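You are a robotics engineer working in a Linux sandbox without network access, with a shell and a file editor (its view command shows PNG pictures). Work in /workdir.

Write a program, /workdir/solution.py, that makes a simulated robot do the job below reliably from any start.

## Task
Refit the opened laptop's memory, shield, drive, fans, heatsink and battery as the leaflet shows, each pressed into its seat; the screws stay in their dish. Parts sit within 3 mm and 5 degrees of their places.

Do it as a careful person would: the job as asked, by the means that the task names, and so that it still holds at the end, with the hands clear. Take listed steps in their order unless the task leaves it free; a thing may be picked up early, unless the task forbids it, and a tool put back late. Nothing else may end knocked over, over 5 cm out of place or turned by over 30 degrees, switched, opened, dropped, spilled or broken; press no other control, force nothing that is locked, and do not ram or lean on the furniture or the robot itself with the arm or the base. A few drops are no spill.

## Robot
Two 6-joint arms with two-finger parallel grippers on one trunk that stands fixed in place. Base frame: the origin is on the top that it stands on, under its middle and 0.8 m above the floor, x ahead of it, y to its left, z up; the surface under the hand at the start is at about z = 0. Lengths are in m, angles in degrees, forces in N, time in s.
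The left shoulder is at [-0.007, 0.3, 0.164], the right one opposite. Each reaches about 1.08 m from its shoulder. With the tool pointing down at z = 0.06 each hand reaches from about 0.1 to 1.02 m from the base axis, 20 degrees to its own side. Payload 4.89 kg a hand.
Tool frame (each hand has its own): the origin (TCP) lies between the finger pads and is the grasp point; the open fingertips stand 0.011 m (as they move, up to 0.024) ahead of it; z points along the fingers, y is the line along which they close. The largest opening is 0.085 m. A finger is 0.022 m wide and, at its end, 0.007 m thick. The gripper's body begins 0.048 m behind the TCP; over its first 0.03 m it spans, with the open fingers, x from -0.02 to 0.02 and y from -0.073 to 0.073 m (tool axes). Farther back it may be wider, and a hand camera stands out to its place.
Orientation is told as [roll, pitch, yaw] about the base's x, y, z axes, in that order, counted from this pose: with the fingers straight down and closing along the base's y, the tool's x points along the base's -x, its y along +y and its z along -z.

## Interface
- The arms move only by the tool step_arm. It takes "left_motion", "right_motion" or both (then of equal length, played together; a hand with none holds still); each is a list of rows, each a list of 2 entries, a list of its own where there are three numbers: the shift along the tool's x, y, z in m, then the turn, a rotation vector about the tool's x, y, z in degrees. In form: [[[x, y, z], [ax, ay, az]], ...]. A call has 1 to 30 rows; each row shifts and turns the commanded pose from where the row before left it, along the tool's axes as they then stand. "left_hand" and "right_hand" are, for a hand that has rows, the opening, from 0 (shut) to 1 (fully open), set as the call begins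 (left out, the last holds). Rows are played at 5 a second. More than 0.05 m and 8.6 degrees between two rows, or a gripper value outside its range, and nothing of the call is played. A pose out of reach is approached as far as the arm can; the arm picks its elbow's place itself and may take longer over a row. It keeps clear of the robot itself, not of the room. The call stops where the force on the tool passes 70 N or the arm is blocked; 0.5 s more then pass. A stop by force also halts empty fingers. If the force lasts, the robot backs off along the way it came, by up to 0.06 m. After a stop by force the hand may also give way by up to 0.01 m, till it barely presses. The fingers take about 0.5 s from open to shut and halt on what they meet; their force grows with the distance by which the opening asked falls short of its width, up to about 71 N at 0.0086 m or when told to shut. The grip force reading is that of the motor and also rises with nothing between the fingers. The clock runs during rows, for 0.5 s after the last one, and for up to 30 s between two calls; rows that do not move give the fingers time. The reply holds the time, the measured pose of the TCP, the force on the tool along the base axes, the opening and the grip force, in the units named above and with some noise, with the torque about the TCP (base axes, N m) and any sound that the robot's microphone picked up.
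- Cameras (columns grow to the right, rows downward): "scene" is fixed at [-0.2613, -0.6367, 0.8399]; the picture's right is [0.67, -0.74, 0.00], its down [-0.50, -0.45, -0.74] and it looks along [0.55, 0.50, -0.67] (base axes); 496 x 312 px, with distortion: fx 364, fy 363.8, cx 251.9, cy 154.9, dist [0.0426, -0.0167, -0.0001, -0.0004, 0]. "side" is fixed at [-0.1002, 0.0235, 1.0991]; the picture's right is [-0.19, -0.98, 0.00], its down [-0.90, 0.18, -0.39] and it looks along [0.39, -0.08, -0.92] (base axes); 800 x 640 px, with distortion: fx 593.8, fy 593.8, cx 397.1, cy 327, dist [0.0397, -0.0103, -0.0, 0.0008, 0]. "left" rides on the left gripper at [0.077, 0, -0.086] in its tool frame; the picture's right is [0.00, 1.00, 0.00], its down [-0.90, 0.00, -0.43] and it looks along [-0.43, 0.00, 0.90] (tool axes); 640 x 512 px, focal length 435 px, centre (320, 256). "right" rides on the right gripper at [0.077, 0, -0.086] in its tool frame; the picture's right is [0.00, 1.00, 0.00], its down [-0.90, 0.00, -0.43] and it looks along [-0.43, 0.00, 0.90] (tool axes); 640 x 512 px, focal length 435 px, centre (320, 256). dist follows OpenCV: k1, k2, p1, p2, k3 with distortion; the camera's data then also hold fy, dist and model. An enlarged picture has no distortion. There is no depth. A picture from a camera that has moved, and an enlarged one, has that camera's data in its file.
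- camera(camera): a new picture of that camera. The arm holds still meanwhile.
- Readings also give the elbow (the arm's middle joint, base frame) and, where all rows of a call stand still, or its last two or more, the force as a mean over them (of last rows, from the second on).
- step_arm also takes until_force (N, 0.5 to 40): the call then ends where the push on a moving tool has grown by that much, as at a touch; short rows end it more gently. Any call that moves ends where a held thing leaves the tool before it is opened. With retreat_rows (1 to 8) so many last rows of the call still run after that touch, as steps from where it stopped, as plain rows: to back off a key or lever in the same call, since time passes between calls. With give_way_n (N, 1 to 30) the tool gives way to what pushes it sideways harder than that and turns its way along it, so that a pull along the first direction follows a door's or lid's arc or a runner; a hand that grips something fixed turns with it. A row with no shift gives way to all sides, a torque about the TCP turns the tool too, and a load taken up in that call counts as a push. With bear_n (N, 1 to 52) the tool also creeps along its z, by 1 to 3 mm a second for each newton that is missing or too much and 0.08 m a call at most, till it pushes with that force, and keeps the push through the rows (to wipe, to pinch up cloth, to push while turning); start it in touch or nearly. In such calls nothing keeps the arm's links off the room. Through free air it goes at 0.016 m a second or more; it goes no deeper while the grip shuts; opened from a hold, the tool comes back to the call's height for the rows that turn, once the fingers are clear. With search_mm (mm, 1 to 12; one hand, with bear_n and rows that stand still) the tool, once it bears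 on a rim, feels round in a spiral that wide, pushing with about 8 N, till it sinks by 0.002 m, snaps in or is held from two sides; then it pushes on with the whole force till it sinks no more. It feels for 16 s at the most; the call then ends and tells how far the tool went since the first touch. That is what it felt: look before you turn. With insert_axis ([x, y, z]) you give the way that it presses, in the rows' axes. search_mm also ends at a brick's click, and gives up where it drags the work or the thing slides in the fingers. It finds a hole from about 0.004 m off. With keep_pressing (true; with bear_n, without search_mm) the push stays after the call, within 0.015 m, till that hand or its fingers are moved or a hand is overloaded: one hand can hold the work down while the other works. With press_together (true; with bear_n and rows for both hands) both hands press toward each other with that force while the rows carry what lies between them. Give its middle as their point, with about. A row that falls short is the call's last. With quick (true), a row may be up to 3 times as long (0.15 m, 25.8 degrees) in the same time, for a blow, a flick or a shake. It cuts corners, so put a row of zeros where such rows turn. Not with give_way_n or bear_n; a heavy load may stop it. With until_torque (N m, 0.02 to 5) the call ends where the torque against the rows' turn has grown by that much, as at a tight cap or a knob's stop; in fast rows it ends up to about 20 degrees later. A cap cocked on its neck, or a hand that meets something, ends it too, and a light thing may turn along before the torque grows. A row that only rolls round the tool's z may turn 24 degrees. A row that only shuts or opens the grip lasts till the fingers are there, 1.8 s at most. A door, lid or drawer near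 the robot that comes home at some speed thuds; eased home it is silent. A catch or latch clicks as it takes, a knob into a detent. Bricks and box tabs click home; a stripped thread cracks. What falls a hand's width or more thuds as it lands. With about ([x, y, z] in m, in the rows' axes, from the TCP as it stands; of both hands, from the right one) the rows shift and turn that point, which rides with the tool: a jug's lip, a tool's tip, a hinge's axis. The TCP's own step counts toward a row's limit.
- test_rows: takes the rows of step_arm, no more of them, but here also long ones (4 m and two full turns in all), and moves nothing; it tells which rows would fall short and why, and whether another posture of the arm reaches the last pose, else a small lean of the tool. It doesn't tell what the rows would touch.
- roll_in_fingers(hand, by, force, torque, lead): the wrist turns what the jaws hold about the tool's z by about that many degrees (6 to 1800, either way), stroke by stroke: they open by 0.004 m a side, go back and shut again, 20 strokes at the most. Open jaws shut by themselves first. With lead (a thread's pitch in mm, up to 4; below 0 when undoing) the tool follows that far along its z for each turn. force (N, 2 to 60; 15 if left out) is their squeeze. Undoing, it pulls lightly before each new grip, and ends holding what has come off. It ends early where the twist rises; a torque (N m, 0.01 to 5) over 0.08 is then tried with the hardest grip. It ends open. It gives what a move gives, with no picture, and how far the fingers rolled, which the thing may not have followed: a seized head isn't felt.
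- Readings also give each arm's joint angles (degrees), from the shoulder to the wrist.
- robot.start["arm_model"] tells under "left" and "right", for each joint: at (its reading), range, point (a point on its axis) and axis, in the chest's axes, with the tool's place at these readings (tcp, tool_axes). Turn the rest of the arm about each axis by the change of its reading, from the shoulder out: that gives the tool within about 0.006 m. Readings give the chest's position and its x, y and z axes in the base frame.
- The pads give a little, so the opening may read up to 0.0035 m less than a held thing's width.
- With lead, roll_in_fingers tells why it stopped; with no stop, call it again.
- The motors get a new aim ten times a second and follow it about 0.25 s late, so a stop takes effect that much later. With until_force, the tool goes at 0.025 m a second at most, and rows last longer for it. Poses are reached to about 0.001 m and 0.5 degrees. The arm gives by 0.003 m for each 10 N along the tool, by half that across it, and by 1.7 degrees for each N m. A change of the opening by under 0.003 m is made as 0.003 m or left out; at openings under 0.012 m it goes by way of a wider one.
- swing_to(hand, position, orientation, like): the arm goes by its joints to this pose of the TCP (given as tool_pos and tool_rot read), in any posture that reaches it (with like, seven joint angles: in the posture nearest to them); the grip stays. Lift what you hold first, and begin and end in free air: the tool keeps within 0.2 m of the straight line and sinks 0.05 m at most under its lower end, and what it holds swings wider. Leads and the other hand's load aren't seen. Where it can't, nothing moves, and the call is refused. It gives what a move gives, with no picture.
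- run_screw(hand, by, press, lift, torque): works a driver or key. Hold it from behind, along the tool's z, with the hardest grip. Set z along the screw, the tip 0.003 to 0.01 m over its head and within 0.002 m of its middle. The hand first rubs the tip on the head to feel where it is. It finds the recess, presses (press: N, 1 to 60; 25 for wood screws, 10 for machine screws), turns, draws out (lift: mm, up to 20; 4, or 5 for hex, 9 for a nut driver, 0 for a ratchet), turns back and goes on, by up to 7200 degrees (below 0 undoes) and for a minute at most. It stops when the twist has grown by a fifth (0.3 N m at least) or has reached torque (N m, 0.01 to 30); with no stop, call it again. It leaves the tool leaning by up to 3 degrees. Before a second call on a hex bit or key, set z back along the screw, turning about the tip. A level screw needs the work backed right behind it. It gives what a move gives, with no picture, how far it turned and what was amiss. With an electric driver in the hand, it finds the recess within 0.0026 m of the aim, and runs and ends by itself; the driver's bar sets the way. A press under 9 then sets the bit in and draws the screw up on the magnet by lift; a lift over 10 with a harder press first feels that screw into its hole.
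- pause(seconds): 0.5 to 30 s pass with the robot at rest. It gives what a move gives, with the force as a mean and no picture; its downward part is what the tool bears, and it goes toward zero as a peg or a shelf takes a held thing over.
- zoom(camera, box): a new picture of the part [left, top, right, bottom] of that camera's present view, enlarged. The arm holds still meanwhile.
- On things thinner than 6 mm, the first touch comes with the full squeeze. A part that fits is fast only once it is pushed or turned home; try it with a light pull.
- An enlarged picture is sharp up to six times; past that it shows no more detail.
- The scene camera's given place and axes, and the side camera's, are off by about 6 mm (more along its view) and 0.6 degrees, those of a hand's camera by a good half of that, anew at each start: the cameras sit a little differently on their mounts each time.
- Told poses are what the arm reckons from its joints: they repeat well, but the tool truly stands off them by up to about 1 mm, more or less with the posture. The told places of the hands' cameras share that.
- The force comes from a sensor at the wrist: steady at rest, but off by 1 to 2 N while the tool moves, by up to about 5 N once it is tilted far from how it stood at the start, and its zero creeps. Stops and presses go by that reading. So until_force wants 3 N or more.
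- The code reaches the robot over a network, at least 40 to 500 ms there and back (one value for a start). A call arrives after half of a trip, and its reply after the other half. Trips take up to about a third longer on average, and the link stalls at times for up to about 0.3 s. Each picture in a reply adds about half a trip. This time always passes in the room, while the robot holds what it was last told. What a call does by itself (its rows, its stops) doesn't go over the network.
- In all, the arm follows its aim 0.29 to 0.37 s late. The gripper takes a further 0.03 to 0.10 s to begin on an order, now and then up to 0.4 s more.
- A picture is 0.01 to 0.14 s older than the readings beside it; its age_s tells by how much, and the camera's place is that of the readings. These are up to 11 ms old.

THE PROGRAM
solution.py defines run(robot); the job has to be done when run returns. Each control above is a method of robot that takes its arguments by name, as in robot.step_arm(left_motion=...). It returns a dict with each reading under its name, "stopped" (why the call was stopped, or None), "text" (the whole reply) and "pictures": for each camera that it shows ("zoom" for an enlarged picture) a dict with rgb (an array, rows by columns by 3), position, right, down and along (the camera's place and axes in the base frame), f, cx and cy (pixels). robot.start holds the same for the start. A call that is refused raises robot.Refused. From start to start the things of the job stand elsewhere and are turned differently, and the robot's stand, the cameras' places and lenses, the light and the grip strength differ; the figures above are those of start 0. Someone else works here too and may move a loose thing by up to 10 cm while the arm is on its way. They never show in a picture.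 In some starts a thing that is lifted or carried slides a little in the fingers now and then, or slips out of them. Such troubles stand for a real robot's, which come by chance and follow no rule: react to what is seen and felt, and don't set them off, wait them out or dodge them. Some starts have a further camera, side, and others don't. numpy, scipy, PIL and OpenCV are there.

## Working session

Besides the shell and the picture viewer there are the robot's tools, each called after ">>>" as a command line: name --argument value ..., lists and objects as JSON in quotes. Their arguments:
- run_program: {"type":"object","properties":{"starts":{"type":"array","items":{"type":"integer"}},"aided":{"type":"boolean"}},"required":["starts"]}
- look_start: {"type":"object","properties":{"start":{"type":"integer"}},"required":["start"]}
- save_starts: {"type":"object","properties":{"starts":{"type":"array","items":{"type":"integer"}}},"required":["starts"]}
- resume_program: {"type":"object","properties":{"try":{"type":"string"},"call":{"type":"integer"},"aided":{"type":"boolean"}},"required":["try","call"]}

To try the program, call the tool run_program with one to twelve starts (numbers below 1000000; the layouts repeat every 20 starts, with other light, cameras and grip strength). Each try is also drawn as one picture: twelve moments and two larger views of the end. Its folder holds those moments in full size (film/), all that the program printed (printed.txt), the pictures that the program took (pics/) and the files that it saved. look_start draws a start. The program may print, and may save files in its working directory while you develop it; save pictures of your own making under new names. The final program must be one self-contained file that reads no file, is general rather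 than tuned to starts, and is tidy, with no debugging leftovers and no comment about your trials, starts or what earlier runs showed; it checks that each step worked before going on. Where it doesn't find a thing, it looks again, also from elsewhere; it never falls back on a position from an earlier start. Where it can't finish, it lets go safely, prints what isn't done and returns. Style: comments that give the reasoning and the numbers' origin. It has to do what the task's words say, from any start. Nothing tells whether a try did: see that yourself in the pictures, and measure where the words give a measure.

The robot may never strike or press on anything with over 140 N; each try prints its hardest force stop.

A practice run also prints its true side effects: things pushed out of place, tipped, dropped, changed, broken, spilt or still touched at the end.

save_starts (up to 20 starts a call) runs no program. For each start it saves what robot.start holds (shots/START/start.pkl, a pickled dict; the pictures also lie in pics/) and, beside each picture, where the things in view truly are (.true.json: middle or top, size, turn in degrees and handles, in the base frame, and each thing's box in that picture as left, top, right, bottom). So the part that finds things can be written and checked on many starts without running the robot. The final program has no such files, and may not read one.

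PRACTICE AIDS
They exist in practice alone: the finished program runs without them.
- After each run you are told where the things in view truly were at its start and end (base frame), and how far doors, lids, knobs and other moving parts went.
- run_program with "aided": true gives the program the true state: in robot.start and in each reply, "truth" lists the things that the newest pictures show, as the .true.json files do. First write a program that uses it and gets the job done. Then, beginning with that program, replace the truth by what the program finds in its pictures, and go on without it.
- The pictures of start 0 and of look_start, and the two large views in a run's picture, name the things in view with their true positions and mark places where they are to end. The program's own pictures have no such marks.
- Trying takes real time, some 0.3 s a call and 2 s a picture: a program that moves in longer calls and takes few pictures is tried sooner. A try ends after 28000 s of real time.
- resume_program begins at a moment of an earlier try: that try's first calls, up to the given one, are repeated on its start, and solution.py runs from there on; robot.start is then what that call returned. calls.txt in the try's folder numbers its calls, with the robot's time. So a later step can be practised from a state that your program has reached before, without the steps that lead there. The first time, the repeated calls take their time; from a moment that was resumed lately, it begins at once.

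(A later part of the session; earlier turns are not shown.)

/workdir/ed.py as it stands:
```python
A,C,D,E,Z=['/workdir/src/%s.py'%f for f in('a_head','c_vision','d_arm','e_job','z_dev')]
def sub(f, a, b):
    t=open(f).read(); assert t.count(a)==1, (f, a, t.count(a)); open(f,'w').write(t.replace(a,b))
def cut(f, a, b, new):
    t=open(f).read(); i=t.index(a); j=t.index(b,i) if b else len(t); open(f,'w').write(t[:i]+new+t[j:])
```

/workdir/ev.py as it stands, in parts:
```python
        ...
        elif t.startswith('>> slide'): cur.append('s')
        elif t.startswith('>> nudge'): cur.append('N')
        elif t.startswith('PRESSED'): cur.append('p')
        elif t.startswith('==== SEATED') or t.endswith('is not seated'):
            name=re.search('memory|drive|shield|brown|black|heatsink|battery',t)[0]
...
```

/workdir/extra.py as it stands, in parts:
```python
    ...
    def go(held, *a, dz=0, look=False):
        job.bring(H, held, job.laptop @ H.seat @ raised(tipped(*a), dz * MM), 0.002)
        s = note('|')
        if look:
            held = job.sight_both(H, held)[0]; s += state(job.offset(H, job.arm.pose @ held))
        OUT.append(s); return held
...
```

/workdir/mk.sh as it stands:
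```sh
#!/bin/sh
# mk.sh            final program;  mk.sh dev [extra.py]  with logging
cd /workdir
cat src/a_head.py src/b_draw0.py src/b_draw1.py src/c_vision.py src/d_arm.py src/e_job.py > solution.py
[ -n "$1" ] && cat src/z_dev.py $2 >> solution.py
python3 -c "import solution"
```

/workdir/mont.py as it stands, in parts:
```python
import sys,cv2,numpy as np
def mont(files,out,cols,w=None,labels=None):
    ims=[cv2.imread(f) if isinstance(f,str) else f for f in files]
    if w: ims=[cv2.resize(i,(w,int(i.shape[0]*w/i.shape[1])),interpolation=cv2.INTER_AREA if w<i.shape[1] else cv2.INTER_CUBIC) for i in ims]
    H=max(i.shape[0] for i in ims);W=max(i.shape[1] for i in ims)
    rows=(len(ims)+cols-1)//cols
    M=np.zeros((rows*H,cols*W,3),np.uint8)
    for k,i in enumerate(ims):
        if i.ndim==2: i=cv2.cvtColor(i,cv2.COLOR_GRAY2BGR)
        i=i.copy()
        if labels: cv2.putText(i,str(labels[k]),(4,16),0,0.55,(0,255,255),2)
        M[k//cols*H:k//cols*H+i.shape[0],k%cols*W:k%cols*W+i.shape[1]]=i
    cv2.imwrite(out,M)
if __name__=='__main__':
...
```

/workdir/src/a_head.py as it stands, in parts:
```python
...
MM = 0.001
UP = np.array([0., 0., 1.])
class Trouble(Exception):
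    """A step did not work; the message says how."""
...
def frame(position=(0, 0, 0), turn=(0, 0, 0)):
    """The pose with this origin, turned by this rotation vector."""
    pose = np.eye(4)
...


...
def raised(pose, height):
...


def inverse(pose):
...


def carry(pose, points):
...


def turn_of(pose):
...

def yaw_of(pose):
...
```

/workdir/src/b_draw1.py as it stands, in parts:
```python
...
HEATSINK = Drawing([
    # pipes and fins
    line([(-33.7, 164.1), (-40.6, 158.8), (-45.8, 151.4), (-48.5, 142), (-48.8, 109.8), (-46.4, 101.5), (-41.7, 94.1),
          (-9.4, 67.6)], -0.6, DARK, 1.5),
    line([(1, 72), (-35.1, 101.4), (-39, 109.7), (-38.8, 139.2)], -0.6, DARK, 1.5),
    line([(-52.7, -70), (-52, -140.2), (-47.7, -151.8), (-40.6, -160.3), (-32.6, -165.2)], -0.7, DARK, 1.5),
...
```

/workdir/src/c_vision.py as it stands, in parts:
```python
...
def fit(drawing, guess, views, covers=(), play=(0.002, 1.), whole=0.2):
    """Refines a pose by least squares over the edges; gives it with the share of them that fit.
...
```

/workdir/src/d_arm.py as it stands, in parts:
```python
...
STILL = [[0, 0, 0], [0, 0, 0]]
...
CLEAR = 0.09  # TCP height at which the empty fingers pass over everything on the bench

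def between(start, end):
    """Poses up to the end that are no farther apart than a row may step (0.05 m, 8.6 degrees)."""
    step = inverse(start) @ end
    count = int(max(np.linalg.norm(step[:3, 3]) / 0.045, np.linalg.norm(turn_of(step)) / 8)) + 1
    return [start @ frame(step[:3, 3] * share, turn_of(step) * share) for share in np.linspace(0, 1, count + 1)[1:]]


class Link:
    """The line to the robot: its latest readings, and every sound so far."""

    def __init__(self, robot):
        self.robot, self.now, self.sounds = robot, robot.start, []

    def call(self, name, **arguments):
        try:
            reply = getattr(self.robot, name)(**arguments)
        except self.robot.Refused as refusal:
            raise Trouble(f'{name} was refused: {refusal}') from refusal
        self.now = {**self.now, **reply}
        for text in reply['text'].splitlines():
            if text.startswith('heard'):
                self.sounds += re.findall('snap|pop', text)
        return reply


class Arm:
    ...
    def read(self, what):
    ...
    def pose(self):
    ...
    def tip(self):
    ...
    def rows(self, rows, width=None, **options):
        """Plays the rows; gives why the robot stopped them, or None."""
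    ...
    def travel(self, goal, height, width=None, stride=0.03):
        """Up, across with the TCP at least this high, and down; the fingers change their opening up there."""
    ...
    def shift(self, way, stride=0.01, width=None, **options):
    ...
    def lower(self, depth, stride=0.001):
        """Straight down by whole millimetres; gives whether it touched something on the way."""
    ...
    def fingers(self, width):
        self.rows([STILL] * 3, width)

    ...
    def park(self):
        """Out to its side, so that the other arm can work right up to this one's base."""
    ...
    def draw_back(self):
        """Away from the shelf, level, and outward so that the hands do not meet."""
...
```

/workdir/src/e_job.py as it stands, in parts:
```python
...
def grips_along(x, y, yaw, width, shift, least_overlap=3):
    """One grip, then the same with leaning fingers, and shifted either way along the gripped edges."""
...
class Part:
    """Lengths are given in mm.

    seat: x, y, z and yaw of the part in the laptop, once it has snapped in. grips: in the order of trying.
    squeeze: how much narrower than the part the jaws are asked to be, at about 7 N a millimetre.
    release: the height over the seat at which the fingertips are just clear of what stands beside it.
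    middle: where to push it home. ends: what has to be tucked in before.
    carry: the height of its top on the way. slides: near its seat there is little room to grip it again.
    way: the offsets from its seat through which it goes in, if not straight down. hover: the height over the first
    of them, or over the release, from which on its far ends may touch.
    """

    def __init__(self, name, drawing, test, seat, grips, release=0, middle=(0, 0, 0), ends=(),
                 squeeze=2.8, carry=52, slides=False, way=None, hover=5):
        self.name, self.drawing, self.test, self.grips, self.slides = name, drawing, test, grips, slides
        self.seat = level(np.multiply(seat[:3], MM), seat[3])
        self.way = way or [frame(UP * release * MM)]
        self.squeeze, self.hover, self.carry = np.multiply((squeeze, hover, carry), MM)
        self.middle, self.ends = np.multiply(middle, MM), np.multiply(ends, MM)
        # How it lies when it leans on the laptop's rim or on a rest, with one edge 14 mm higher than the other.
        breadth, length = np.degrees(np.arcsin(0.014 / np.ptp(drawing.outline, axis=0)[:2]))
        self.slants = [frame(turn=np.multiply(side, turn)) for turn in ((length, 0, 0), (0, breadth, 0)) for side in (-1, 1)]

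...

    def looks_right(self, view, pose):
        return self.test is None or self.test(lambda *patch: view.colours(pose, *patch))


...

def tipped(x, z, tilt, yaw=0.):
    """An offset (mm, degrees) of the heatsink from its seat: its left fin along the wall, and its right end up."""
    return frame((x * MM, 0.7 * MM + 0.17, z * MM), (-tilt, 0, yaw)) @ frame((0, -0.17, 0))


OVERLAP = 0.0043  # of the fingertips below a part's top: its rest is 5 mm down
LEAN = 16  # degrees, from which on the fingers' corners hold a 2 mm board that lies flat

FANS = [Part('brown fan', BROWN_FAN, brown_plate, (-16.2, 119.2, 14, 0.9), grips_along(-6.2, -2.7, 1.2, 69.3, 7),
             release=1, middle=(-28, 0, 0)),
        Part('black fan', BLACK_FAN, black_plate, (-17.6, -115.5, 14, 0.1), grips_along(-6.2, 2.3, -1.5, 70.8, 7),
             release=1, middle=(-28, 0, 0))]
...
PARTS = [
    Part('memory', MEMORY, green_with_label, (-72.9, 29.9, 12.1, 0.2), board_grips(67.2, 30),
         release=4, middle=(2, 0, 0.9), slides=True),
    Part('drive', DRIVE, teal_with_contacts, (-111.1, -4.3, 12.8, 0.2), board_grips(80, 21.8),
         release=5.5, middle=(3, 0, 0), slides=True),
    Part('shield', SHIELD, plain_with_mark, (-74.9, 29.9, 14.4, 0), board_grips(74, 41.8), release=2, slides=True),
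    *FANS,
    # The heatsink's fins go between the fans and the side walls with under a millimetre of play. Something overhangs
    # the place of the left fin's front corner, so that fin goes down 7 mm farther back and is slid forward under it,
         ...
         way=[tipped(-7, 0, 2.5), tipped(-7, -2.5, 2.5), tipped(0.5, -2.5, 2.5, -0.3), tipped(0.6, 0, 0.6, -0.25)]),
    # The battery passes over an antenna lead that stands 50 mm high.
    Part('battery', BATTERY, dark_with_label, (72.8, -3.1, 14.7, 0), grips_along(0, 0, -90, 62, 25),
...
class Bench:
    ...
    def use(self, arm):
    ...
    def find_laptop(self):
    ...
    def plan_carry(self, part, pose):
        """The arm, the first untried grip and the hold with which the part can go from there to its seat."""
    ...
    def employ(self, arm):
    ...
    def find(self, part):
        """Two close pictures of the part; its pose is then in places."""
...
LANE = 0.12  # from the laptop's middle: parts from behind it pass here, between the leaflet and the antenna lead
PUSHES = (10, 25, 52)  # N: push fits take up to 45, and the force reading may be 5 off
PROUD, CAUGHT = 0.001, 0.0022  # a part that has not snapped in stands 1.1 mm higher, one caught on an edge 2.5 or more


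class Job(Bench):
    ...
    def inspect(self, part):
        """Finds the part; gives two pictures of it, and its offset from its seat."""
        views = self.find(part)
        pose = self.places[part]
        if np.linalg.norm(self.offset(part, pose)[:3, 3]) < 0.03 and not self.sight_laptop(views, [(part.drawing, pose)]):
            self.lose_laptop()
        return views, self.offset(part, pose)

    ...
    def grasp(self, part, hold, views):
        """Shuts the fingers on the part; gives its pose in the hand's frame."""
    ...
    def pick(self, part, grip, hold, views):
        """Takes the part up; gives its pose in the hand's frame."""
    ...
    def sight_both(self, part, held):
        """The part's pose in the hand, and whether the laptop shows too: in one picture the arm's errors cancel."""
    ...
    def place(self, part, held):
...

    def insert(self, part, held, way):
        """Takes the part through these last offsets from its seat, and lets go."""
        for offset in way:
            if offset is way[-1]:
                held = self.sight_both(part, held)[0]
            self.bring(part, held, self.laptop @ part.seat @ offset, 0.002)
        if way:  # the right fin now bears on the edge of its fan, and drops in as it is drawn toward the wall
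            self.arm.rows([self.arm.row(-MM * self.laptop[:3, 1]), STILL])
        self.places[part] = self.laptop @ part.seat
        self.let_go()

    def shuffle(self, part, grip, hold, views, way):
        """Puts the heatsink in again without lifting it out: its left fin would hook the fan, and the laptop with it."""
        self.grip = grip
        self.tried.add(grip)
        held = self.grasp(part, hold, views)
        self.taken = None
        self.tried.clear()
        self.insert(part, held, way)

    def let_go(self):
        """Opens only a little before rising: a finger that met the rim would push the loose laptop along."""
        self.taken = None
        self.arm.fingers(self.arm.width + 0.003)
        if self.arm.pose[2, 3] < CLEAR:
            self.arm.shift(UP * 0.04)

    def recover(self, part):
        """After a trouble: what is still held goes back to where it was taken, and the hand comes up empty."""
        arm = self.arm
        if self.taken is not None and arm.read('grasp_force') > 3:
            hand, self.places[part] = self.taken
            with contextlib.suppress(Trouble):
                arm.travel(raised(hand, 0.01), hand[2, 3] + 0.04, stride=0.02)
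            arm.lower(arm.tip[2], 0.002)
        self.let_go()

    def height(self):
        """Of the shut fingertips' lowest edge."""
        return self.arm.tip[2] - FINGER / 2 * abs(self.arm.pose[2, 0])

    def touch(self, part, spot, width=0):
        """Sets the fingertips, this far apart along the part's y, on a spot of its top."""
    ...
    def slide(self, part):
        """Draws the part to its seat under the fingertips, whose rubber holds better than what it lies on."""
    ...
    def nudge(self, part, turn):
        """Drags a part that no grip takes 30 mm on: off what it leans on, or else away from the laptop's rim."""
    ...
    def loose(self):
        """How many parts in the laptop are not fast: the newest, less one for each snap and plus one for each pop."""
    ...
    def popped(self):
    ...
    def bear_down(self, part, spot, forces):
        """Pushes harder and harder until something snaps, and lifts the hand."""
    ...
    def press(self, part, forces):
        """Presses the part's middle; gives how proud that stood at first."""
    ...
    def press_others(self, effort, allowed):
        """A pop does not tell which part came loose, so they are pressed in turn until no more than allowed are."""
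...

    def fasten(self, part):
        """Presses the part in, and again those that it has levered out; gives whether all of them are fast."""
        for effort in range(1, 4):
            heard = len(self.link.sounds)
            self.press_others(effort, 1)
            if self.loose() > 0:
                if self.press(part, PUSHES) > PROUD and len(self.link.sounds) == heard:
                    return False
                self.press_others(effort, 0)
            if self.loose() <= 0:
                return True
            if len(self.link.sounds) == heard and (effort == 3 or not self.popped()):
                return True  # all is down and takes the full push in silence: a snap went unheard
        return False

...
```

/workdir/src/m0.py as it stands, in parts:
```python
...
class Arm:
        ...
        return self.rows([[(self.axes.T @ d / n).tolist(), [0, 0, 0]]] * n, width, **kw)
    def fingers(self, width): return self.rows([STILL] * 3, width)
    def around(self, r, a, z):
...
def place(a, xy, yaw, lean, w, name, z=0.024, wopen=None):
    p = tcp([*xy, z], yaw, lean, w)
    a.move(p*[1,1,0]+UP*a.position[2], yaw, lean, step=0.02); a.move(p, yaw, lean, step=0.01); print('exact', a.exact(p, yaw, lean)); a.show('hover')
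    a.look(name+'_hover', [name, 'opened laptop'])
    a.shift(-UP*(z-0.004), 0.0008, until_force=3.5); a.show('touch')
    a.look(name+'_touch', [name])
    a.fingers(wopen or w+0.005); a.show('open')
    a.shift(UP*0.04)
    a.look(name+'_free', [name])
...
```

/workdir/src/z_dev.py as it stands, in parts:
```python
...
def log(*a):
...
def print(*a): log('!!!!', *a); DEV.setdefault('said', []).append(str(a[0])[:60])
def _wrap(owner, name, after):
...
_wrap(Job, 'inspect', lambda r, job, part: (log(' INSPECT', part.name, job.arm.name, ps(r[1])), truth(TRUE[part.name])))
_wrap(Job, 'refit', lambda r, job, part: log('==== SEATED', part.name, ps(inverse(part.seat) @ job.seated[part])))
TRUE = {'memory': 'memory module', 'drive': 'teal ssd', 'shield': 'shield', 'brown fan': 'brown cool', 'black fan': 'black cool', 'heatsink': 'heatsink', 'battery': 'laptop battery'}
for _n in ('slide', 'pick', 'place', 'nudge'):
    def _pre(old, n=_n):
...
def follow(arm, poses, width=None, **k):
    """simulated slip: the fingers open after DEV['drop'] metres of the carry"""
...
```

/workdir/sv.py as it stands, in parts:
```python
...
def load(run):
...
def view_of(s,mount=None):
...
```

```bash
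cd /workdir; cat > fy.py <<'EOF'
import sys
from sv import *
for run in sys.argv[1:]:
    S=load(run); last=None; print(run)
    for n,s in S.items():
        t={x['name']:x for x in s['truth'] or []}
        if 'heatsink' not in t or 'opened laptop' not in t or abs(t['heatsink']['centre'][1]-t['opened laptop']['centre'][1])>0.01: continue
        v=view_of(s); out=[]
        lap=[f['pose'] for f in s['fits'] if f['name']=='LAPTOP']
        if not lap or s['width']<0.08: continue
        vs=[view_of(S[k]) for k in s['fits'][-1]['views']]
        if n!=s['fits'][-1]['views'][-1]: continue
        for p in FANS:
            T,sh=fit(p.drawing,lap[-1]@p.seat,vs,play=(0.001,0.7)); o=inverse(lap[-1]@p.seat)@T
            out.append('%s (%.1f %.1f %.1f yaw %.1f) %.2f true %s'%(p.name[:3],*o[:3,3]*1000,yaw_of(o),sh,t.get(p.name.replace(' ',' cooling '),{}).get('yaw')))
        print(' ',n,*out)
EOF
cat dv.py | head -5; python3 fy.py 97_12 97_7 97_0;  awk '$1>=140 && $1<=195' runs/097_start12/log.txt | grep -v "locate" | cut -c1-190
```

```text
import pickle,sys,time,glob,os
import numpy as np
np.set_printoptions(precision=3, suppress=True, linewidth=170)
for f in ('a_head','b_draw0','b_draw1','c_vision'):
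    if os.path.exists('/workdir/src/%s.py'%f): exec(compile(open('/workdir/src/%s.py'%f).read(),f,'exec'))
97_12
140  275.2     left {'until_force': 3.5} tip [260.54 -35.54  37.44] [1.1, 1.5, 90.5] F [-0.3, 0.8, -0.6] w 0.0157 36.8 
144  278.9  offset heatsink (-6.93 0.43 23.86 | -2.70 -0.06 -0.07) held (85.11 -45.96 -21.01 | -1.62 0.31 -90.61) True
145  281.3     left {'until_force': 3.5} tip [260.67 -34.94  29.84] [0.8, 1.5, 90.5] F [-0.5, 0.6, 0.0] w 0.0157 36.8 
146  281.3  offset heatsink (-6.74 1.14 16.07 | -2.61 -0.22 -0.06) held (85.11 -45.80 -21.15 | -1.68 0.12 -90.58) True
147  285.3     left {'until_force': 3.5} tip [260.44 -35.55  21.04] [1.1, 1.3, 90.5] F [-0.1, 0.3, 0.9] w 0.0157 37.1 
150  288.4  offset heatsink (-2.83 0.93 4.10 | -3.17 0.02 0.31) held (85.62 -45.21 -21.09 | -1.65 0.28 -90.30) True
152  293.0     left {} tip [269.02 -35.5   12.04] [0.9, -0.7, 89.6] F [-1.0, 0.9, 0.0] w 0.016 37.6 ['heard: pop']
153  294.4     left {'left_hand': 0.224} tip [268.46 -35.68  12.52] [0.8, -1.0, 89.7] F [-1.9, 1.3, 1.9] w 0.0192 0.3 ['heard: snap']
159  305.8  INSPECT heatsink left (2.02 -1.13 1.43 | 0.49 0.10 -0.71)
159  305.8    TRUE heatsink [0.314, 0.049, 0.013] -91.0 0 [0.009, 0.017]
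159  305.8 CYCLE full p z12.0 F[-1.0, 0.9, 0.0] s [y-1.13 Lx4.1 z2.8 Rx0.0 z0.0 p0.1] loose 1
162  316.0     left {'until_force': 3.5} tip [335.8  213.83  22.23] [0.3, 0.0, -1.0] F [-1.3, 0.7, -0.3] w 0.0 45.6 
164  319.5     left {'until_force': 3.5} tip [335.56 213.52  16.93] [-0.2, 0.1, -1.0] F [-0.7, -0.7, 1.1] w 0.0 51.9 ['stopped in row 8 (leftthe force on the tool changed by']
165  321.9     left {'give_way_n': 2, 'bear_n': 20} tip [335.72 213.07  16.53] [-0.3, -0.3, -0.9] F [-0.1, 0.4, 20.1] w 0.0 52.0 
166  324.3     left {'give_way_n': 2, 'bear_n': 10} tip [335.68 212.97  16.63] [-0.3, -0.2, -0.8] F [-0.6, 0.0, 12.1] w 0.0 52.0 
167  326.8     left {'give_way_n': 2, 'bear_n': 2} tip [334.7  213.13  16.73] [-0.4, 0.0, -0.9] F [-1.6, -2.8, 3.8] w 0.0 52.1 
168  329.0 PRESSED heatsink 165 proud 2.33 loose 1 left 0.0 t:16.91['pop', 'snap'] 20:16.47 10:16.59 2:16.73 
173  335.8  INSPECT heatsink left (1.53 -1.09 2.17 | 0.72 0.06 -0.51)
173  335.8    TRUE heatsink [0.314, 0.049, 0.013] -91.0 0 [0.009, 0.017]
173  335.8 CYCLE   pressL  [y-1.09 Lx3.0 z4.2 Rx0.1 z0.1 p0.1]
177  348.5     left {'until_force': 3.5} tip [269.42 -36.21  20.49] [0.2, -0.7, 89.9] F [-0.9, 0.4, 0.2] w 0.0232 0.1 
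179  352.3     left {'until_force': 3.5} tip [269.38 -36.36  13.19] [-0.2, -0.1, 89.9] F [-1.1, 0.0, 1.0] w 0.0232 0.1 
180  353.9     left {'left_hand': 0.118} tip [269.08 -36.46  12.84] [-0.2, -0.1, 89.9] F [-0.9, -0.1, 0.8] w 0.016 39.9 
183  358.4  offset heatsink (-1.06 0.14 4.88 | -2.44 0.09 -0.07) held (85.50 -45.99 -20.62 | 1.16 0.04 -90.89) True
186  364.5     left {'left_hand': 0.224} tip [268.12 -36.03  15.33] [-0.5, 1.5, 90.8] F [-1.2, 0.3, 0.9] w 0.0192 0.0 
192  375.7  INSPECT heatsink left (-0.16 -0.18 3.00 | -0.47 -0.74 0.15)
192  375.7    TRUE heatsink [0.312, 0.05, 0.015] -90.0 1 [0.008, 0.022]
192  375.7 CYCLE long  z15.9 F[-0.9, 2.4, 5.7]  [y-0.18 Lx-0.6 z1.9 Rx0.3 z4.5 p-0.7] loose 1Traceback (most recent call last):
  File "/workdir/fy.py", line 13, in <module>
    for p in FANS:
             ^^^^
NameError: name 'FANS' is not defined
```

```bash
cd /workdir; for r in 0 3; do grep "PRESSED\|heard" runs/097_start$r/log.txt | sed -E 's/tip .* F/F/' | cut -c1-175 | tail -n +5; done; grep -n "heard" -i runs/097_start0/calls.txt | head -3
```

```text
211  430.4     left {'left_hand': 0.118} F [-0.3, -0.2, -0.2] w 0.016 41.5 ['heard: pop']
213  433.7     left {} F [-0.3, -0.6, -0.2] w 0.016 42.1 ['heard: pop']
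214  435.1     left {} F [-0.6, 0.8, -0.4] w 0.016 42.0 ['heard: snap']
251  514.0 PRESSED brown fan 0 proud -0.07 loose 2 left 0.1 t:14.21['pop', 'pop', 'snap'] 10:14.11 2:14.23 
259  532.4 PRESSED black fan 0 proud 0.15 loose 2 left 0.2 t:14.29 10:14.23 2:14.09 
266  547.3     left {'give_way_n': 2, 'bear_n': 25} F [-0.9, 0.2, 24.4] w 0.0 60.9 ['heard: snap']
269  554.6 PRESSED heatsink 5 proud 1.71 loose 1 left 0.2 t:16.19 10:15.89 25:14.81['snap'] 10:14.93 2:15.29 
281  577.4 PRESSED brown fan 0 proud -0.37 loose 1 left -0.2 t:13.91 10:13.79 2:13.89 
289  595.3 PRESSED black fan 0 proud -0.05 loose 1 left 0.2 t:14.09 10:14.03 2:14.21 
305  628.6 PRESSED heatsink 5 proud 0.41 loose 1 left 1.4 t:14.89 10:14.79 25:14.65 52:14.40 25:14.42 10:14.52 2:14.57 
316  652.3 PRESSED brown fan 0 proud -0.09 loose 1 left 0.1 t:14.19 10:14.19 25:14.11 10:14.11 2:14.11 
326  675.6 PRESSED black fan 0 proud 0.07 loose 1 left 0.1 t:14.21 10:14.09 25:14.09 10:14.11 2:14.13 
342  708.6 PRESSED heatsink 5 proud 0.39 loose 1 left 1.2 t:14.87 10:14.83 25:14.69 52:14.36 25:14.58 10:14.64 2:14.80 
358  741.1 PRESSED brown fan 0 proud -0.07 loose 1 left 0.4 t:14.21 10:14.09 25:14.13 52:14.01 25:14.09 10:14.19 2:13.97 
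370  769.1 PRESSED black fan 0 proud 0.07 loose 1 left 0.3 t:14.21 10:14.11 25:14.01 52:14.03 25:14.01 10:14.09 2:14.21 
226  486.8 PRESSED heatsink 165 proud 3.07 loose 1 left -0.5 t:17.31 20:15.34 10:15.58 2:15.71 
257  559.9 PRESSED heatsink 165 proud 2.42 loose 1 left -0.2 t:16.71 20:14.29 10:14.39 2:15.59 
271  590.5     left {'left_hand': 0.118} F [-0.3, -0.7, 0.0] w 0.0158 37.9 ['heard: pop']
290  633.7 PRESSED brown fan 0 proud -0.16 loose 2 left 0.0 t:13.73['pop'] 10:13.93 2:13.93 
302  657.7 PRESSED black fan 0 proud 0.28 loose 2 left 0.2 t:14.09 10:14.03 2:14.11 
311  675.7     left {'give_way_n': 2, 'bear_n': 25} F [-0.5, 0.5, 25.4] w 0.0 47.8 ['heard: snap']
314  683.3 PRESSED heatsink 5 proud 1.85 loose 1 left 0.2 t:15.99 10:15.69 25:14.53['snap'] 10:14.61 2:14.69 
324  703.7 PRESSED brown fan 0 proud 0.02 loose 1 left -0.1 t:13.91 10:13.83 2:13.91 
333  723.8 PRESSED black fan 0 proud 0.10 loose 1 left -0.1 t:13.91 10:13.81 2:13.93 
345  752.2 PRESSED heatsink 5 proud 0.59 loose 1 left 1.3 t:14.73 10:14.63 25:14.49 52:14.22 25:14.26 10:14.32 2:14.42 
355  775.2 PRESSED brown fan 0 proud 0.10 loose 1 left 0.3 t:13.99 10:14.01 25:13.93 10:14.01 2:13.89 
367  801.8 PRESSED black fan 0 proud -0.00 loose 1 left 0.1 t:13.81 10:13.73 25:13.73 10:13.73 2:13.81 
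380  831.3 PRESSED heatsink 5 proud 0.65 loose 1 left 1.2 t:14.79 10:14.71 25:14.57 52:14.28 25:14.38 10:14.42 2:14.52 
393  860.8 PRESSED brown fan 0 proud 0.22 loose 1 left 0.4 t:14.11 10:13.99 25:13.91 52:13.81 25:13.93 10:13.99 2:14.15 
408  894.0 PRESSED black fan 0 proud 0.08 loose 1 left 0.2 t:13.89 10:13.83 25:13.81 52:13.73 25:13.81 10:13.81 2:13.89 
```

```bash
cd /workdir; grep -l Traceback runs/0[789]*/log.txt | while read f; do echo $f $(grep -A12 Traceback $f | grep -E "^[A-Za-z_.0-9]+(Error|Trouble|Lost|error|Short|Slip)" | tail -1 | cut -c1-100); done; sed -n '/def confirm/,/def find(/p' src/e_job.py; cat drops.py
```

```text
runs/083_start28/log.txt KeyError: <<run_path>.Part object at 0x7f58c678c980>
    def confirm(self, part, guess):
        """Close pictures of the place, and the part's pose in them, or None."""
        self.employ(self.plan_carry(part, guess)[0])
        views = self.close_views(guess[:3, 3], max(0.19, 1.6 * part.drawing.size))
        best, best_share = None, LIKELY
        # It may have dropped since: to the height of the laptop's inside and of the rests, to the bench, or in between.
        starts = [level((*guess[:2, 3], height), yaw_of(guess)) for height in (guess[2, 3], 0.015, 0.005, 0.011)]
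        for start in starts[:3] + [starts[3] @ slant for slant in part.slants] if views else ():
            pose, share = locate(part.drawing, start, views, 0.015, 8, play=(0.006, 3 + tilt_of(start) / 3))
            if share > best_share and any(part.looks_right(view, pose) for view in views):
                best, best_share = pose, share
            if best_share > 0.75:
                break
        return views, best

    def find(self, part):

def dev_run(robot):
    with_drops(robot, {p.name: 1 for p in PARTS}, 1)
    job = Job(robot); job.begin()
    for part in PARTS:
        try: job.refit(part)
        except Trouble as t: print(t); job.hushed = len(job.link.sounds)
```

```bash
cd /workdir; grep -A14 Traceback runs/083_start28/log.txt | cut -c1-160; sed -n '/def employ/,/def confirm/p' src/e_job.py; grep -n "self.seated\[" src/e_job.py
```

```text
1397 2382.1 Traceback (most recent call last):
  File "solution.py", line 1179, in new
    r = old(*a, **k); after(r, *a, **k); return r
  File "solution.py", line 1136, in refit
    fast = self.fasten(part, forces.pop(0))
  File "solution.py", line 1117, in fasten
    self.press_beside(part, PUSHES[:effort], 0)
    ~~~~~~~~~~~~~~~~~^^^^^^^^^^^^^^^^^^^^^^^^^^
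  File "solution.py", line 1104, in press_beside
    self.places[other] = self.laptop @ self.seated[other]
                                       ~~~~~~~~~~~^^^^^^^
KeyError: <<run_path>.Part object at 0x7f58c678c980>

    def employ(self, arm):
        self.use(arm)
        if not arm.calibrated:
            self.find_laptop()

    def confirm(self, part, guess):
559:                self.places[other] = self.laptop @ self.seated[other]
587:                    self.seated[part], self.hushed = part.seat @ offset, len(self.link.sounds)
```

```bash
cd /workdir; python3 - <<'EOF'
from ed import *
cut(E, 'def tipped(', 'OVERLAP = 0.0043', '''def tipped(x, y, z, tilt, yaw=0.):
    """An offset (mm, degrees) of the heatsink from its seat, turned about its left fin so that its right end is up."""
    return frame((x * MM, y * MM + 0.17, z * MM), (-tilt, 0, yaw)) @ frame((0, -0.17, 0))


# The heatsink's fins go between the fans and the side walls, with less play than the arm's aim is good to.
THREADING = [
    # Something overhangs the place of the left fin's front corner. So that fin goes down along the wall 7 mm farther
    # back, is held to the floor by the spring of its pipe, and is slid forward under it.
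    tipped(-7, 0.7, 0, 2.5), tipped(-7, 0.7, -2, 2.5), tipped(0.5, 0.7, -2, 2.5, -0.3),
    # The right fin is set on the edge of its fan and drawn toward the wall, so that it drops in as it passes its slot.
    tipped(0.6, 0.7, 0, 0.6, -0.25), tipped(0.6, -0.4, 0, 0.6, -0.25), tipped(0.6, 0.2, 0, 0.65, -0.25)]

''')
cut(E, "    # The heatsink's fins go between the fans and the side walls with under", "    # The battery passes", '''    Part('heatsink', HEATSINK, None, (-37.7, -1.5, 14.1, 0.07), grips_along(-44.1, -86, 90.6, 16, 8, least_overlap=1.5),
         middle=(12.5, 5, 0.2), ends=[(18, -161, 0.3), (18, 165, 0.3)], squeeze=6, hover=9, way=THREADING),
''')
sub(E, "middle: where to push it home. ends: what has to be tucked in before.", "middle: where to push it home. ends: the right and the left one, if they have slots of their own.")
sub(E, "self.middle, self.ends = np.multiply(middle, MM), np.multiply(ends, MM)", "self.middle, self.ends = np.multiply(middle, MM), np.reshape(ends, (-1, 3)) * MM")
sub(E, "    def looks_right(", '''    def caught(self, offset):
        """For each end, whether an offset from its seat puts it on top of something instead of in its slot."""
        return (carry(offset, self.ends) - self.ends)[:, 2] > CAUGHT

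    def looks_right(''')
sub(E, "PROUD, CAUGHT = 0.001, 0.0022  # a part that has not snapped in stands 1.1 mm higher, one caught on an edge 2.5 or more\n", "")
sub(E, "LEAN = 16  # degrees, from which on the fingers' corners hold a 2 mm board that lies flat\n",
       "LEAN = 16  # degrees, from which on the fingers' corners hold a 2 mm board that lies flat\n"
       "PROUD, CAUGHT = 0.001, 0.0023  # a part that has not snapped in stands 1.1 mm higher, one caught on an edge 2.5 or more\n")
cut(E, "    def insert(self, part, held, way):", "    def height(", '''    def insert(self, part, held, way):
        """Takes the part through these last offsets from its seat, and lets go.

        They are played in one go: aiming anew from an arm that friction has bent would overshoot when it comes free.
        """
        hands = [self.laptop @ part.seat @ offset @ inverse(held) for offset in way]
        self.places[part] = self.laptop @ part.seat
        if hands:
            self.taken = None  # from here on it is better left than lifted out
            self.arm.follow([pose for a, b in zip([self.arm.pose] + hands, hands) for pose in between(a, b, 4) + [b, b]])
        self.let_go()

    def shuffle(self, part, grip, hold, views, offset):
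        """Puts the heatsink in again without lifting it out: its left fin would hook the fan, and the laptop with it."""
        self.grip = grip
        self.tried.add(grip)
        held = self.grasp(part, hold, views)
        self.tried.clear()
        self.taken = None
        # A left fin that is in already is not drawn back, which would pull its fan loose.
        left_is_in = np.linalg.norm(carry(offset, part.ends[1]) - part.ends[1]) < CAUGHT
        # Some of the last miss sideways is the camera's own, and would come again.
        aside = frame((0, np.clip(-0.7 * offset[1, 3], -0.5 * MM, 0.5 * MM), 0))
        self.insert(part, self.sight_both(part, held)[0], [aside @ step for step in part.way[3 if left_is_in else 1:]])

    def let_go(self):
        """Opens only a little before rising: a finger that met the rim would push the loose laptop along."""
        arm, self.taken = self.arm, None
        width = arm.width + 0.003
        for _ in range(4):
            if not arm.fingers(width):
                break
            arm.shift(UP * MM)  # a fingertip has caught on something
        if arm.pose[2, 3] < CLEAR:
            arm.shift(UP * 0.04)

    def recover(self, part):
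        """After a trouble: what is still held goes back to where it was taken, and the hand comes up empty."""
        arm = self.arm
        if self.taken is not None and arm.read('grasp_force') > 3:
            hand, self.places[part] = self.taken
            with contextlib.suppress(Trouble):
                arm.travel(raised(hand, 0.01), hand[2, 3] + 0.04, stride=0.02)
            arm.lower(arm.tip[2], 0.002)
        self.let_go()

''')
cut(E, "    def fasten(self, part):", None, '''    def fasten(self, part, offset):
        """Presses the part in, and again those that it has levered out; gives whether all of them are fast."""
        for end in part.ends[part.caught(offset)]:
            self.touch(part, end)
            self.bear_down(part, end, [TUCK])
        for effort in range(1, 4):
            heard = len(self.link.sounds)
            self.press_others(effort, 1)
            if self.loose() > 0 or effort == 1:
                proud = self.press(part, PUSHES)
                if proud > PROUD and self.loose() > 0 and len(self.link.sounds) == heard:
                    return False
                self.press_others(effort, 0)
            if self.loose() <= 0:
                return True
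            if len(self.link.sounds) == heard and (effort == 3 or not self.popped()):
                return True  # all is down and takes the full push in silence: a snap went unheard
        return False

    def refit(self, part):
        """Looks, does what the part's place calls for, and looks again, until it is fast in its seat."""
        fast, pressed, slides, shuffles, searches = False, False, 0, 0, 0
        turns = itertools.cycle((0, 70, -70))
        self.tried.clear()
        for _ in range(ROUNDS):
            try:
                views, offset = self.inspect(part)
                miss = part.miss(offset)
                if fast and miss < 0.003:
                    self.seated[part], self.hushed = part.seat @ offset, len(self.link.sounds)
                    return
                arm, grip, hold = self.plan_carry(part, self.places[part])
                # Seats draw a part in from 2 mm. A right fin that is caught is pressed only if it won't drop in.
                ready = miss < (0.002 if self.loose() > 0 else 0.003) and (shuffles > 2 or not part.caught(offset)[:1].any())
                fast = False
                if ready and not pressed:
                    fast, pressed = self.fasten(part, offset), True
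                elif miss < 0.012 and part.slides and slides < 3:
                    pressed, slides = False, slides + 1
                    self.slide(part)
                elif grip is None:
                    self.nudge(part, next(turns))
                elif arm is not self.arm:
                    continue  # the next look is the other hand's
                elif miss < 0.008 and len(part.ends):
                    pressed, shuffles = False, shuffles + 1
                    self.shuffle(part, grip, hold, views, offset)
                else:
                    pressed, slides = False, 0
                    self.place(part, self.pick(part, grip, hold, views))
            except Trouble as trouble:
                print(f'{part.name}: {trouble}')
                with contextlib.suppress(Trouble):
                    self.recover(part)
                searches += isinstance(trouble, Lost)
                if searches == 2:
                    raise
        raise Trouble(f'the {part.name} does not go into its seat')

    def begin(self):
        """The left arm works first; the right one makes room."""
        for tries_left in (2, 1, 0):
            try:
                for arm in self.arms:
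                    arm.draw_back()
                self.arms[1].park()
                return self.find_laptop()
            except Trouble as trouble:
                if not tries_left:
                    raise
                print(trouble)


def run(robot):
    job = Job(robot)
    try:
        job.begin()
        for part in PARTS:
            job.refit(part)
        print('All parts are refitted.')
    except Trouble as trouble:  # each step has let go and raised the hand before it gives up
        print(f'Stopped: {trouble}. Not refitted:', ', '.join(part.name for part in PARTS if part not in job.seated))
''')
sub(E, "PUSHES = (10, 25, 52)  # N: push fits take up to 45, and the force reading may be 5 off\n",
       "PUSHES = (10, 25, 52)  # N: push fits take up to 45, and the force reading may be 5 off\n"
       "TUCK = 20  # N on a fin: enough to slip it off an edge, and it bends by no more than 3 mm\n"
       "ROUNDS = 30  # of looking and acting for one part: three do without mishap, and a mishap costs about four\n")
cut(D, "def between(", "class Link", '''def between(start, end, least=1):
    """At least so many poses up to the end, no farther apart than a row may step (0.05 m, 8.6 degrees)."""
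    step = inverse(start) @ end
    count = max(least, int(max(np.linalg.norm(step[:3, 3]) / 0.045, np.linalg.norm(turn_of(step)) / 8)) + 1)
    return [start @ frame(step[:3, 3] * share, turn_of(step) * share) for share in np.linspace(0, 1, count + 1)[1:]]


''')
sub(D, "        self.rows([STILL] * 3, width)", "        return self.rows([STILL] * 3, width)")
sub(Z, "for _n in ('slide', 'pick', 'place', 'nudge'):", "for _n in ('slide', 'pick', 'place', 'nudge', 'shuffle'):")
sub(Z, "_wrap(Job, 'refit',", '''def _state(off, H=[p for p in PARTS if len(p.ends)][0]):
    (rx, ry, rz), (lx, ly, lz) = (carry(off, H.ends) - H.ends) * 1000
    return '[y%.2f Lx%.1f z%.1f Rx%.1f z%.1f p%.1f]' % (off[1, 3] * 1000, lx, lz, rx, rz, turn_of(off)[1])
_wrap(Job, 'inspect', lambda r, job, part: len(part.ends) and part.miss(r[1]) < 0.03 and log('HSTATE', _state(r[1]), 'loose', job.loose(), ''.join(w[0] for w in job.link.sounds[job.hushed:])))
_wrap(Job, 'refit',''')
EOF
sed -i "s/elif t.startswith('>> nudge'): cur.append('N')/elif t.startswith('>> nudge'): cur.append('N')\n        elif t.startswith('>> shuffle'): cur.append('SH')/; s/t.endswith('is not seated')/t.endswith('into its seat')/" ev.py
./mk.sh dev; sed -n '/def begin/,/def run/p' src/e_job.py | head -3; grep -n "def use" -A6 src/e_job.py
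```

```text
    def begin(self):
        """The left arm works first; the right one makes room."""
        for tries_left in (2, 1, 0):
162:    def use(self, arm):
163-        if arm is not self.arm:
164-            self.arm.park()
165-            self.arm = arm
166-            arm.unpark()
167-
168-    def covers(self, laptop):
```

```bash
cd /workdir; python3 - <<'EOF'
from ed import *
cut(E, "        for tries_left in (2, 1, 0):", "\n\ndef run(", '''        for arm in self.arms:
            arm.draw_back()
        self.arms[1].park()
''')
sub(E, '''        views = self.find(part)
        pose = self.places[part]
        if np.linalg''', '''        self.employ(self.arm)
        views = self.find(part)
        pose = self.places[part]
        if np.linalg''')
sub(E, '''    def employ(self, arm):
        self.use(arm)''', '''    def employ(self, arm):
        """Goes on with this arm, whose camera has to have measured the laptop."""
        self.use(arm)''')
t=open(A).read()
open(A,'w').write('''"""Refits an opened laptop's memory, drive, shield, fans, heatsink and battery, in the leaflet's order.

Each thing is known by a drawing of its edges, which is searched for in the hand cameras' pictures and then fitted to
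them. A part is taken by its edges, sighted in the hand together with the laptop, set down, and pressed with the
fingertips until it snaps in. After every action it is looked at again, and where it then lies decides the next one;
so a part that was moved, slipped or caught on an edge is dealt with like any other.
"""
'''+t)
EOF
./mk.sh dev
```

```text
(no output)
```

>>> run_program --starts '[40,41,42,43,44,45,46,47,48,49,52,58]' --aided true

```text
start 40: the program ran to its end; ended at 1036 s after 585 calls; force stops 0; side effects: none; picture: runs/098_start40/film.png
truly, at the start (base frame, m): memory module middle [0.235, 0.12, 0.016], turned -90.0 degrees; memory shield middle [0.17, 0.12, 0.013], turned -90.0 degrees; teal ssd middle [0.203, 0.025, 0.016], turned 0.0 degrees; brown cooling fan middle [0.191, 0.317, 0.018], turned -90.0 degrees; black cooling fan middle [0.195, 0.227, 0.018], turned -90.0 degrees; heatsink middle [0.342, 0.181, 0.016], turned -90.0 degrees; laptop battery middle [0.474, -0.43, 0.005], turned -90.0 degrees; keyboard ribbon cable middle [0.338, -0.314, 0.009], turned to -0.0 degrees (shut 0.0, open 50.0); touchpad ribbon cable middle [0.338, -0.276, 0.009], turned to -0.0 degrees (shut 0.0, open 50.0); backlight ribbon cable middle [0.326, -0.339, 0.01], turned to -0.0 degrees (shut 0.0, open 50.0); sensor ribbon cable middle [0.327, -0.35, 0.01], turned to -0.0 degrees (shut 0.0, open 50.0); usb board ribbon cable middle [0.331, -0.38, 0.009], turned to -0.0 degrees (shut 0.0, open 50.0); keyboard connector latch middle [0.314, -0.314, 0.012], turned to -0.0 degrees (shut 0.0, open 90.0); red antenna lead middle [0.362, -0.503, 0.045], turned to 150.0 degrees (shut 0.0, open 150.0); laptop lid middle [0.299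, -0.3, 0.003], turned to -0.0 degrees (shut 0.0, open 135.0); audio board ribbon cable middle [0.325, -0.217, 0.01], turned to -0.0 degrees (shut 0.0, open 50.0)
truly, at the end (base frame, m): memory module middle [0.227, -0.269, 0.012], turned -89.0 degrees; memory shield middle [0.224, -0.269, 0.012], turned -90.0 degrees; teal ssd middle [0.189, -0.303, 0.012], turned -90.0 degrees; brown cooling fan middle [0.271, -0.182, 0.011], turned -91.0 degrees; black cooling fan middle [0.274, -0.408, 0.011], turned -90.0 degrees; heatsink middle [0.262, -0.3, 0.012], turned -90.0 degrees; laptop battery middle [0.359, -0.302, 0.013], turned -90.0 degrees; keyboard ribbon cable middle [0.338, -0.314, 0.009], turned to -0.0 degrees (shut 0.0, open 50.0); touchpad ribbon cable middle [0.337, -0.276, 0.009], turned to 0.0 degrees (shut 0.0, open 50.0); keyboard connector latch middle [0.314, -0.314, 0.012], turned to -0.0 degrees (shut 0.0, open 90.0); backlight ribbon cable middle [0.326, -0.339, 0.01], turned to -0.0 degrees (shut 0.0, open 50.0); touchpad connector latch middle [0.314, -0.276, 0.012], turned to -0.0 degrees (shut 0.0, open 90.0); backlight connector latch middle [0.315, -0.339, 0.012], turned to -0.0 degrees (shut 0.0, open 90.0); sensor ribbon cable middle [0.327, -0.35, 0.01], turned to -0.0 degrees (shut 0.0, open 50.0); sensor connector latch middle [0.315, -0.35, 0.012], turned to -0.0 degrees (shut 0.0, open 90.0); laptop lid middle [0.299, -0.3, 0.003], turned to -0.0 degrees (shut 0.0, open 135.0)
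truly, parts that move: keyboard ribbon cable turns from 0 (shut) to 50 (open) degrees: -0 at the start, -0 to -0 on the way, -0 at the end; touchpad ribbon cable turns from 0 (shut) to 50 (open) degrees: -0 at the start, -0 to -0 on the way, 0 at the end; backlight ribbon cable turns from 0 (shut) to 50 (open) degrees: -0 at the start, -0 to -0 on the way, -0 at the end; sensor ribbon cable turns from 0 (shut) to 50 (open) degrees: -0 at the start, -0 to -0 on the way, -0 at the end; usb board ribbon cable turns from 0 (shut) to 50 (open) degrees: -0 at the start, -0 to -0 on the way, 0 at the end; keyboard connector latch turns from 0 (shut) to 90 (open) degrees: -0 at the start, -0 to -0 on the way, -0 at the end; red antenna lead turns from 0 (shut) to 150 (open) degrees: 150 at the start, 150 to 150 on the way, 150 at the end; laptop lid turns from 0 (shut) to 135 (open) degrees: -0 at the start, -0 to -0 on the way, -0 at the end
real 1411 s; 2 troubles; sssssss 7 seated

start 41: the program ran to its end; ended at 1020 s after 552 calls; force stops 1, the hardest at 70 N; side effects: none; picture: runs/098_start41/film.png
truly, at the start (base frame, m): memory module middle [0.235, 0.12, 0.016], turned -90.0 degrees; memory shield middle [0.17, 0.12, 0.013], turned -90.0 degrees; teal ssd middle [0.203, 0.025, 0.016], turned 0.0 degrees; brown cooling fan middle [0.191, 0.317, 0.018], turned -90.0 degrees; black cooling fan middle [0.195, 0.227, 0.018], turned -90.0 degrees; heatsink middle [0.342, 0.181, 0.016], turned -90.0 degrees; laptop battery middle [0.474, -0.43, 0.005], turned -90.0 degrees; red antenna lead middle [0.362, -0.503, 0.045], turned to 150.0 degrees (shut 0.0, open 150.0); laptop leaflet middle [0.581, -0.005, 0.133], turned -91.0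 degrees; bit magnetiser middle [0.435, -0.021, 0.01], turned -90.0 degrees; red screwdriver middle [0.33, -0.062, 0.007], turned 98.0 degrees; usb board ribbon cable middle [0.331, -0.38, 0.009], turned to -0.0 degrees (shut 0.0, open 50.0); usb board connector latch middle [0.314, -0.379, 0.012], turned to -0.0 degrees (shut 0.0, open 90.0); sensor ribbon cable middle [0.327, -0.35, 0.01], turned to -0.0 degrees (shut 0.0, open 50.0); backlight ribbon cable middle [0.326, -0.339, 0.01], turned to -0.0 degrees (shut 0.0, open 50.0); keyboard ribbon cable middle [0.338, -0.314, 0.009], turned to -0.0 degrees (shut 0.0, open 50.0)
truly, at the end (base frame, m): memory module middle [0.226, -0.269, 0.012], turned -89.0 degrees; memory shield middle [0.224, -0.269, 0.012], turned -89.0 degrees; teal ssd middle [0.188, -0.304, 0.012], turned -90.0 degrees; brown cooling fan middle [0.271, -0.182, 0.011], turned -91.0 degrees; black cooling fan middle [0.274, -0.408, 0.011], turned -90.0 degrees; heatsink middle [0.262, -0.3, 0.012], turned -90.0 degrees; laptop battery middle [0.359, -0.302, 0.013], turned -90.0 degrees; keyboard ribbon cable middle [0.338, -0.314, 0.009], turned to 0.0 degrees (shut 0.0, open 50.0); touchpad ribbon cable middle [0.337, -0.277, 0.009], turned to 0.0 degrees (shut 0.0, open 50.0); keyboard connector latch middle [0.314, -0.314, 0.012], turned to -0.0 degrees (shut 0.0, open 90.0); backlight ribbon cable middle [0.326, -0.339, 0.01], turned to -0.0 degrees (shut 0.0, open 50.0); touchpad connector latch middle [0.314, -0.276, 0.012], turned to -0.0 degrees (shut 0.0, open 90.0); backlight connector latch middle [0.315, -0.339, 0.012], turned to -0.0 degrees (shut 0.0, open 90.0); sensor ribbon cable middle [0.327, -0.35, 0.01], turned to -0.0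 degrees (shut 0.0, open 50.0); sensor connector latch middle [0.315, -0.35, 0.012], turned to -0.0 degrees (shut 0.0, open 90.0); laptop lid middle [0.299, -0.3, 0.003], turned to -0.0 degrees (shut 0.0, open 135.0)
truly, parts that move: red antenna lead turns from 0 (shut) to 150 (open) degrees: 150 at the start, 150 to 150 on the way, 150 at the end; usb board ribbon cable turns from 0 (shut) to 50 (open) degrees: -0 at the start, -0 to -0 on the way, 0 at the end; usb board connector latch turns from 0 (shut) to 90 (open) degrees: -0 at the start, -0 to -0 on the way, -0 at the end; sensor ribbon cable turns from 0 (shut) to 50 (open) degrees: -0 at the start, -0 to -0 on the way, -0 at the end; backlight ribbon cable turns from 0 (shut) to 50 (open) degrees: -0 at the start, -0 to -0 on the way, -0 at the end; keyboard ribbon cable turns from 0 (shut) to 50 (open) degrees: -0 at the start, -0 to -0 on the way, 0 at the end; tweezers leg turns from 0 (shut) to 3 (open) degrees: -0 at the start, -0 to -0 on the way, -0 at the end; white antenna lead turns from 0 (shut) to 150 (open) degrees: 0 at the start, 0 to 0 on the way, 0 at the end
real 1465 s; 2 troubles; ssssspsss 7 seated

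start 42: the program ran to its end; ended at 1376 s after 741 calls; force stops 1, the hardest at 129 N; side effects: none; picture: runs/098_start42/film.png
truly, at the start (base frame, m): memory module middle [0.228, 0.734, 0.016], turned -91.0 degrees; memory shield middle [0.163, 0.734, 0.013], turned -91.0 degrees; teal ssd middle [0.196, 0.639, 0.016], turned -1.0 degrees; brown cooling fan middle [0.186, 0.931, 0.018], turned -91.0 degrees; black cooling fan middle [0.189, 0.841, 0.018], turned -91.0 degrees; heatsink middle [0.336, 0.793, 0.016], turned -91.0 degrees; laptop battery middle [0.474, 0.17, 0.005], turned -90.0 degrees; red antenna lead middle [0.362, 0.097, 0.045], turned to 150.0 degrees (shut 0.0, open 150.0); left fan wheel middle [0.198, 0.934, 0.018], turned to 0.0 degrees (shut 0.0, open 360.0); laptop parts rest middle [0.259, 0.789, 0.008], turned -91.0 degrees; right fan wheel middle [0.197, 0.834, 0.018], turned to -0.0 degrees (shut 0.0, open 360.0); nylon spudger middle [0.38, -0.034, 0.003], turned 87.0 degrees; tweezers leg middle [0.313, 0.057, 0.004], turned to -0.0 degrees (shut 0.0, open 3.0); steel tweezers middle [0.323, 0.063, 0.005], turned -90.0 degrees; usb board ribbon cable middle [0.331, 0.22, 0.009], turned to -0.0 degrees (shut 0.0, open 50.0); drive tester middle [0.59, -0.06, 0.012], turned -90.0 degrees
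truly, at the end (base frame, m): memory module middle [0.227, 0.33, 0.012], turned -89.0 degrees; memory shield middle [0.224, 0.33, 0.012], turned -90.0 degrees; teal ssd middle [0.189, 0.296, 0.012], turned -90.0 degrees; brown cooling fan middle [0.271, 0.417, 0.011], turned -90.0 degrees; black cooling fan middle [0.274, 0.192, 0.011], turned -91.0 degrees; heatsink middle [0.262, 0.299, 0.012], turned -90.0 degrees; laptop battery middle [0.359, 0.298, 0.013], turned -90.0 degrees; keyboard ribbon cable middle [0.338, 0.286, 0.009], turned to 0.0 degrees (shut 0.0, open 50.0); touchpad ribbon cable middle [0.338, 0.323, 0.009], turned to -0.0 degrees (shut 0.0, open 50.0); keyboard connector latch middle [0.315, 0.286, 0.012], turned to -0.0 degrees (shut 0.0, open 90.0); backlight ribbon cable middle [0.326, 0.26, 0.01], turned to -0.0 degrees (shut 0.0, open 50.0); touchpad connector latch middle [0.314, 0.323, 0.012], turned to -0.0 degrees (shut 0.0, open 90.0); backlight connector latch middle [0.315, 0.26, 0.012], turned to -0.0 degrees (shut 0.0, open 90.0); sensor ribbon cable middle [0.327, 0.25, 0.01], turned to -0.0 degrees (shut 0.0, open 50.0); laptop lid middle [0.299, 0.3, 0.003], turned to -0.0 degrees (shut 0.0, open 135.0); usb board ribbon cable middle [0.331, 0.219, 0.009], turned to -0.0 degrees (shut 0.0, open 50.0)
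truly, parts that move: red antenna lead turns from 0 (shut) to 150 (open) degrees: 150 at the start, 150 to 150 on the way, 150 at the end; left fan wheel turns from 0 (shut) to 360 (open) degrees: 0 at the start, -0.5 to 0 on the way, -0.3 at the end; right fan wheel turns from 0 (shut) to 360 (open) degrees: -0 at the start, -0.1 to 1 on the way, 1 at the end; tweezers leg turns from 0 (shut) to 3 (open) degrees: -0 at the start, -0 to -0 on the way, -0 at the end; usb board ribbon cable turns from 0 (shut) to 50 (open) degrees: -0 at the start, -0 to -0 on the way, -0 at the end; syringe plunger slides from 0 (shut) to 30 (open) mm: 0 at the start, 0 to 0 on the way, 0 at the end; blower trigger slides from 0 (shut) to 3 (open) mm: -0 at the start, -0 to -0 on the way, -0 at the end; spray pump head slides from 0 (shut) to 6 (open) mm: -0 at the start, -0 to -0 on the way, -0 at the end
real 1793 s; 5 troubles; sssssss 7 seated

start 43: the program ran to its end; ended at 1039 s after 590 calls; force stops 0; side effects: none; picture: runs/098_start43/film.png
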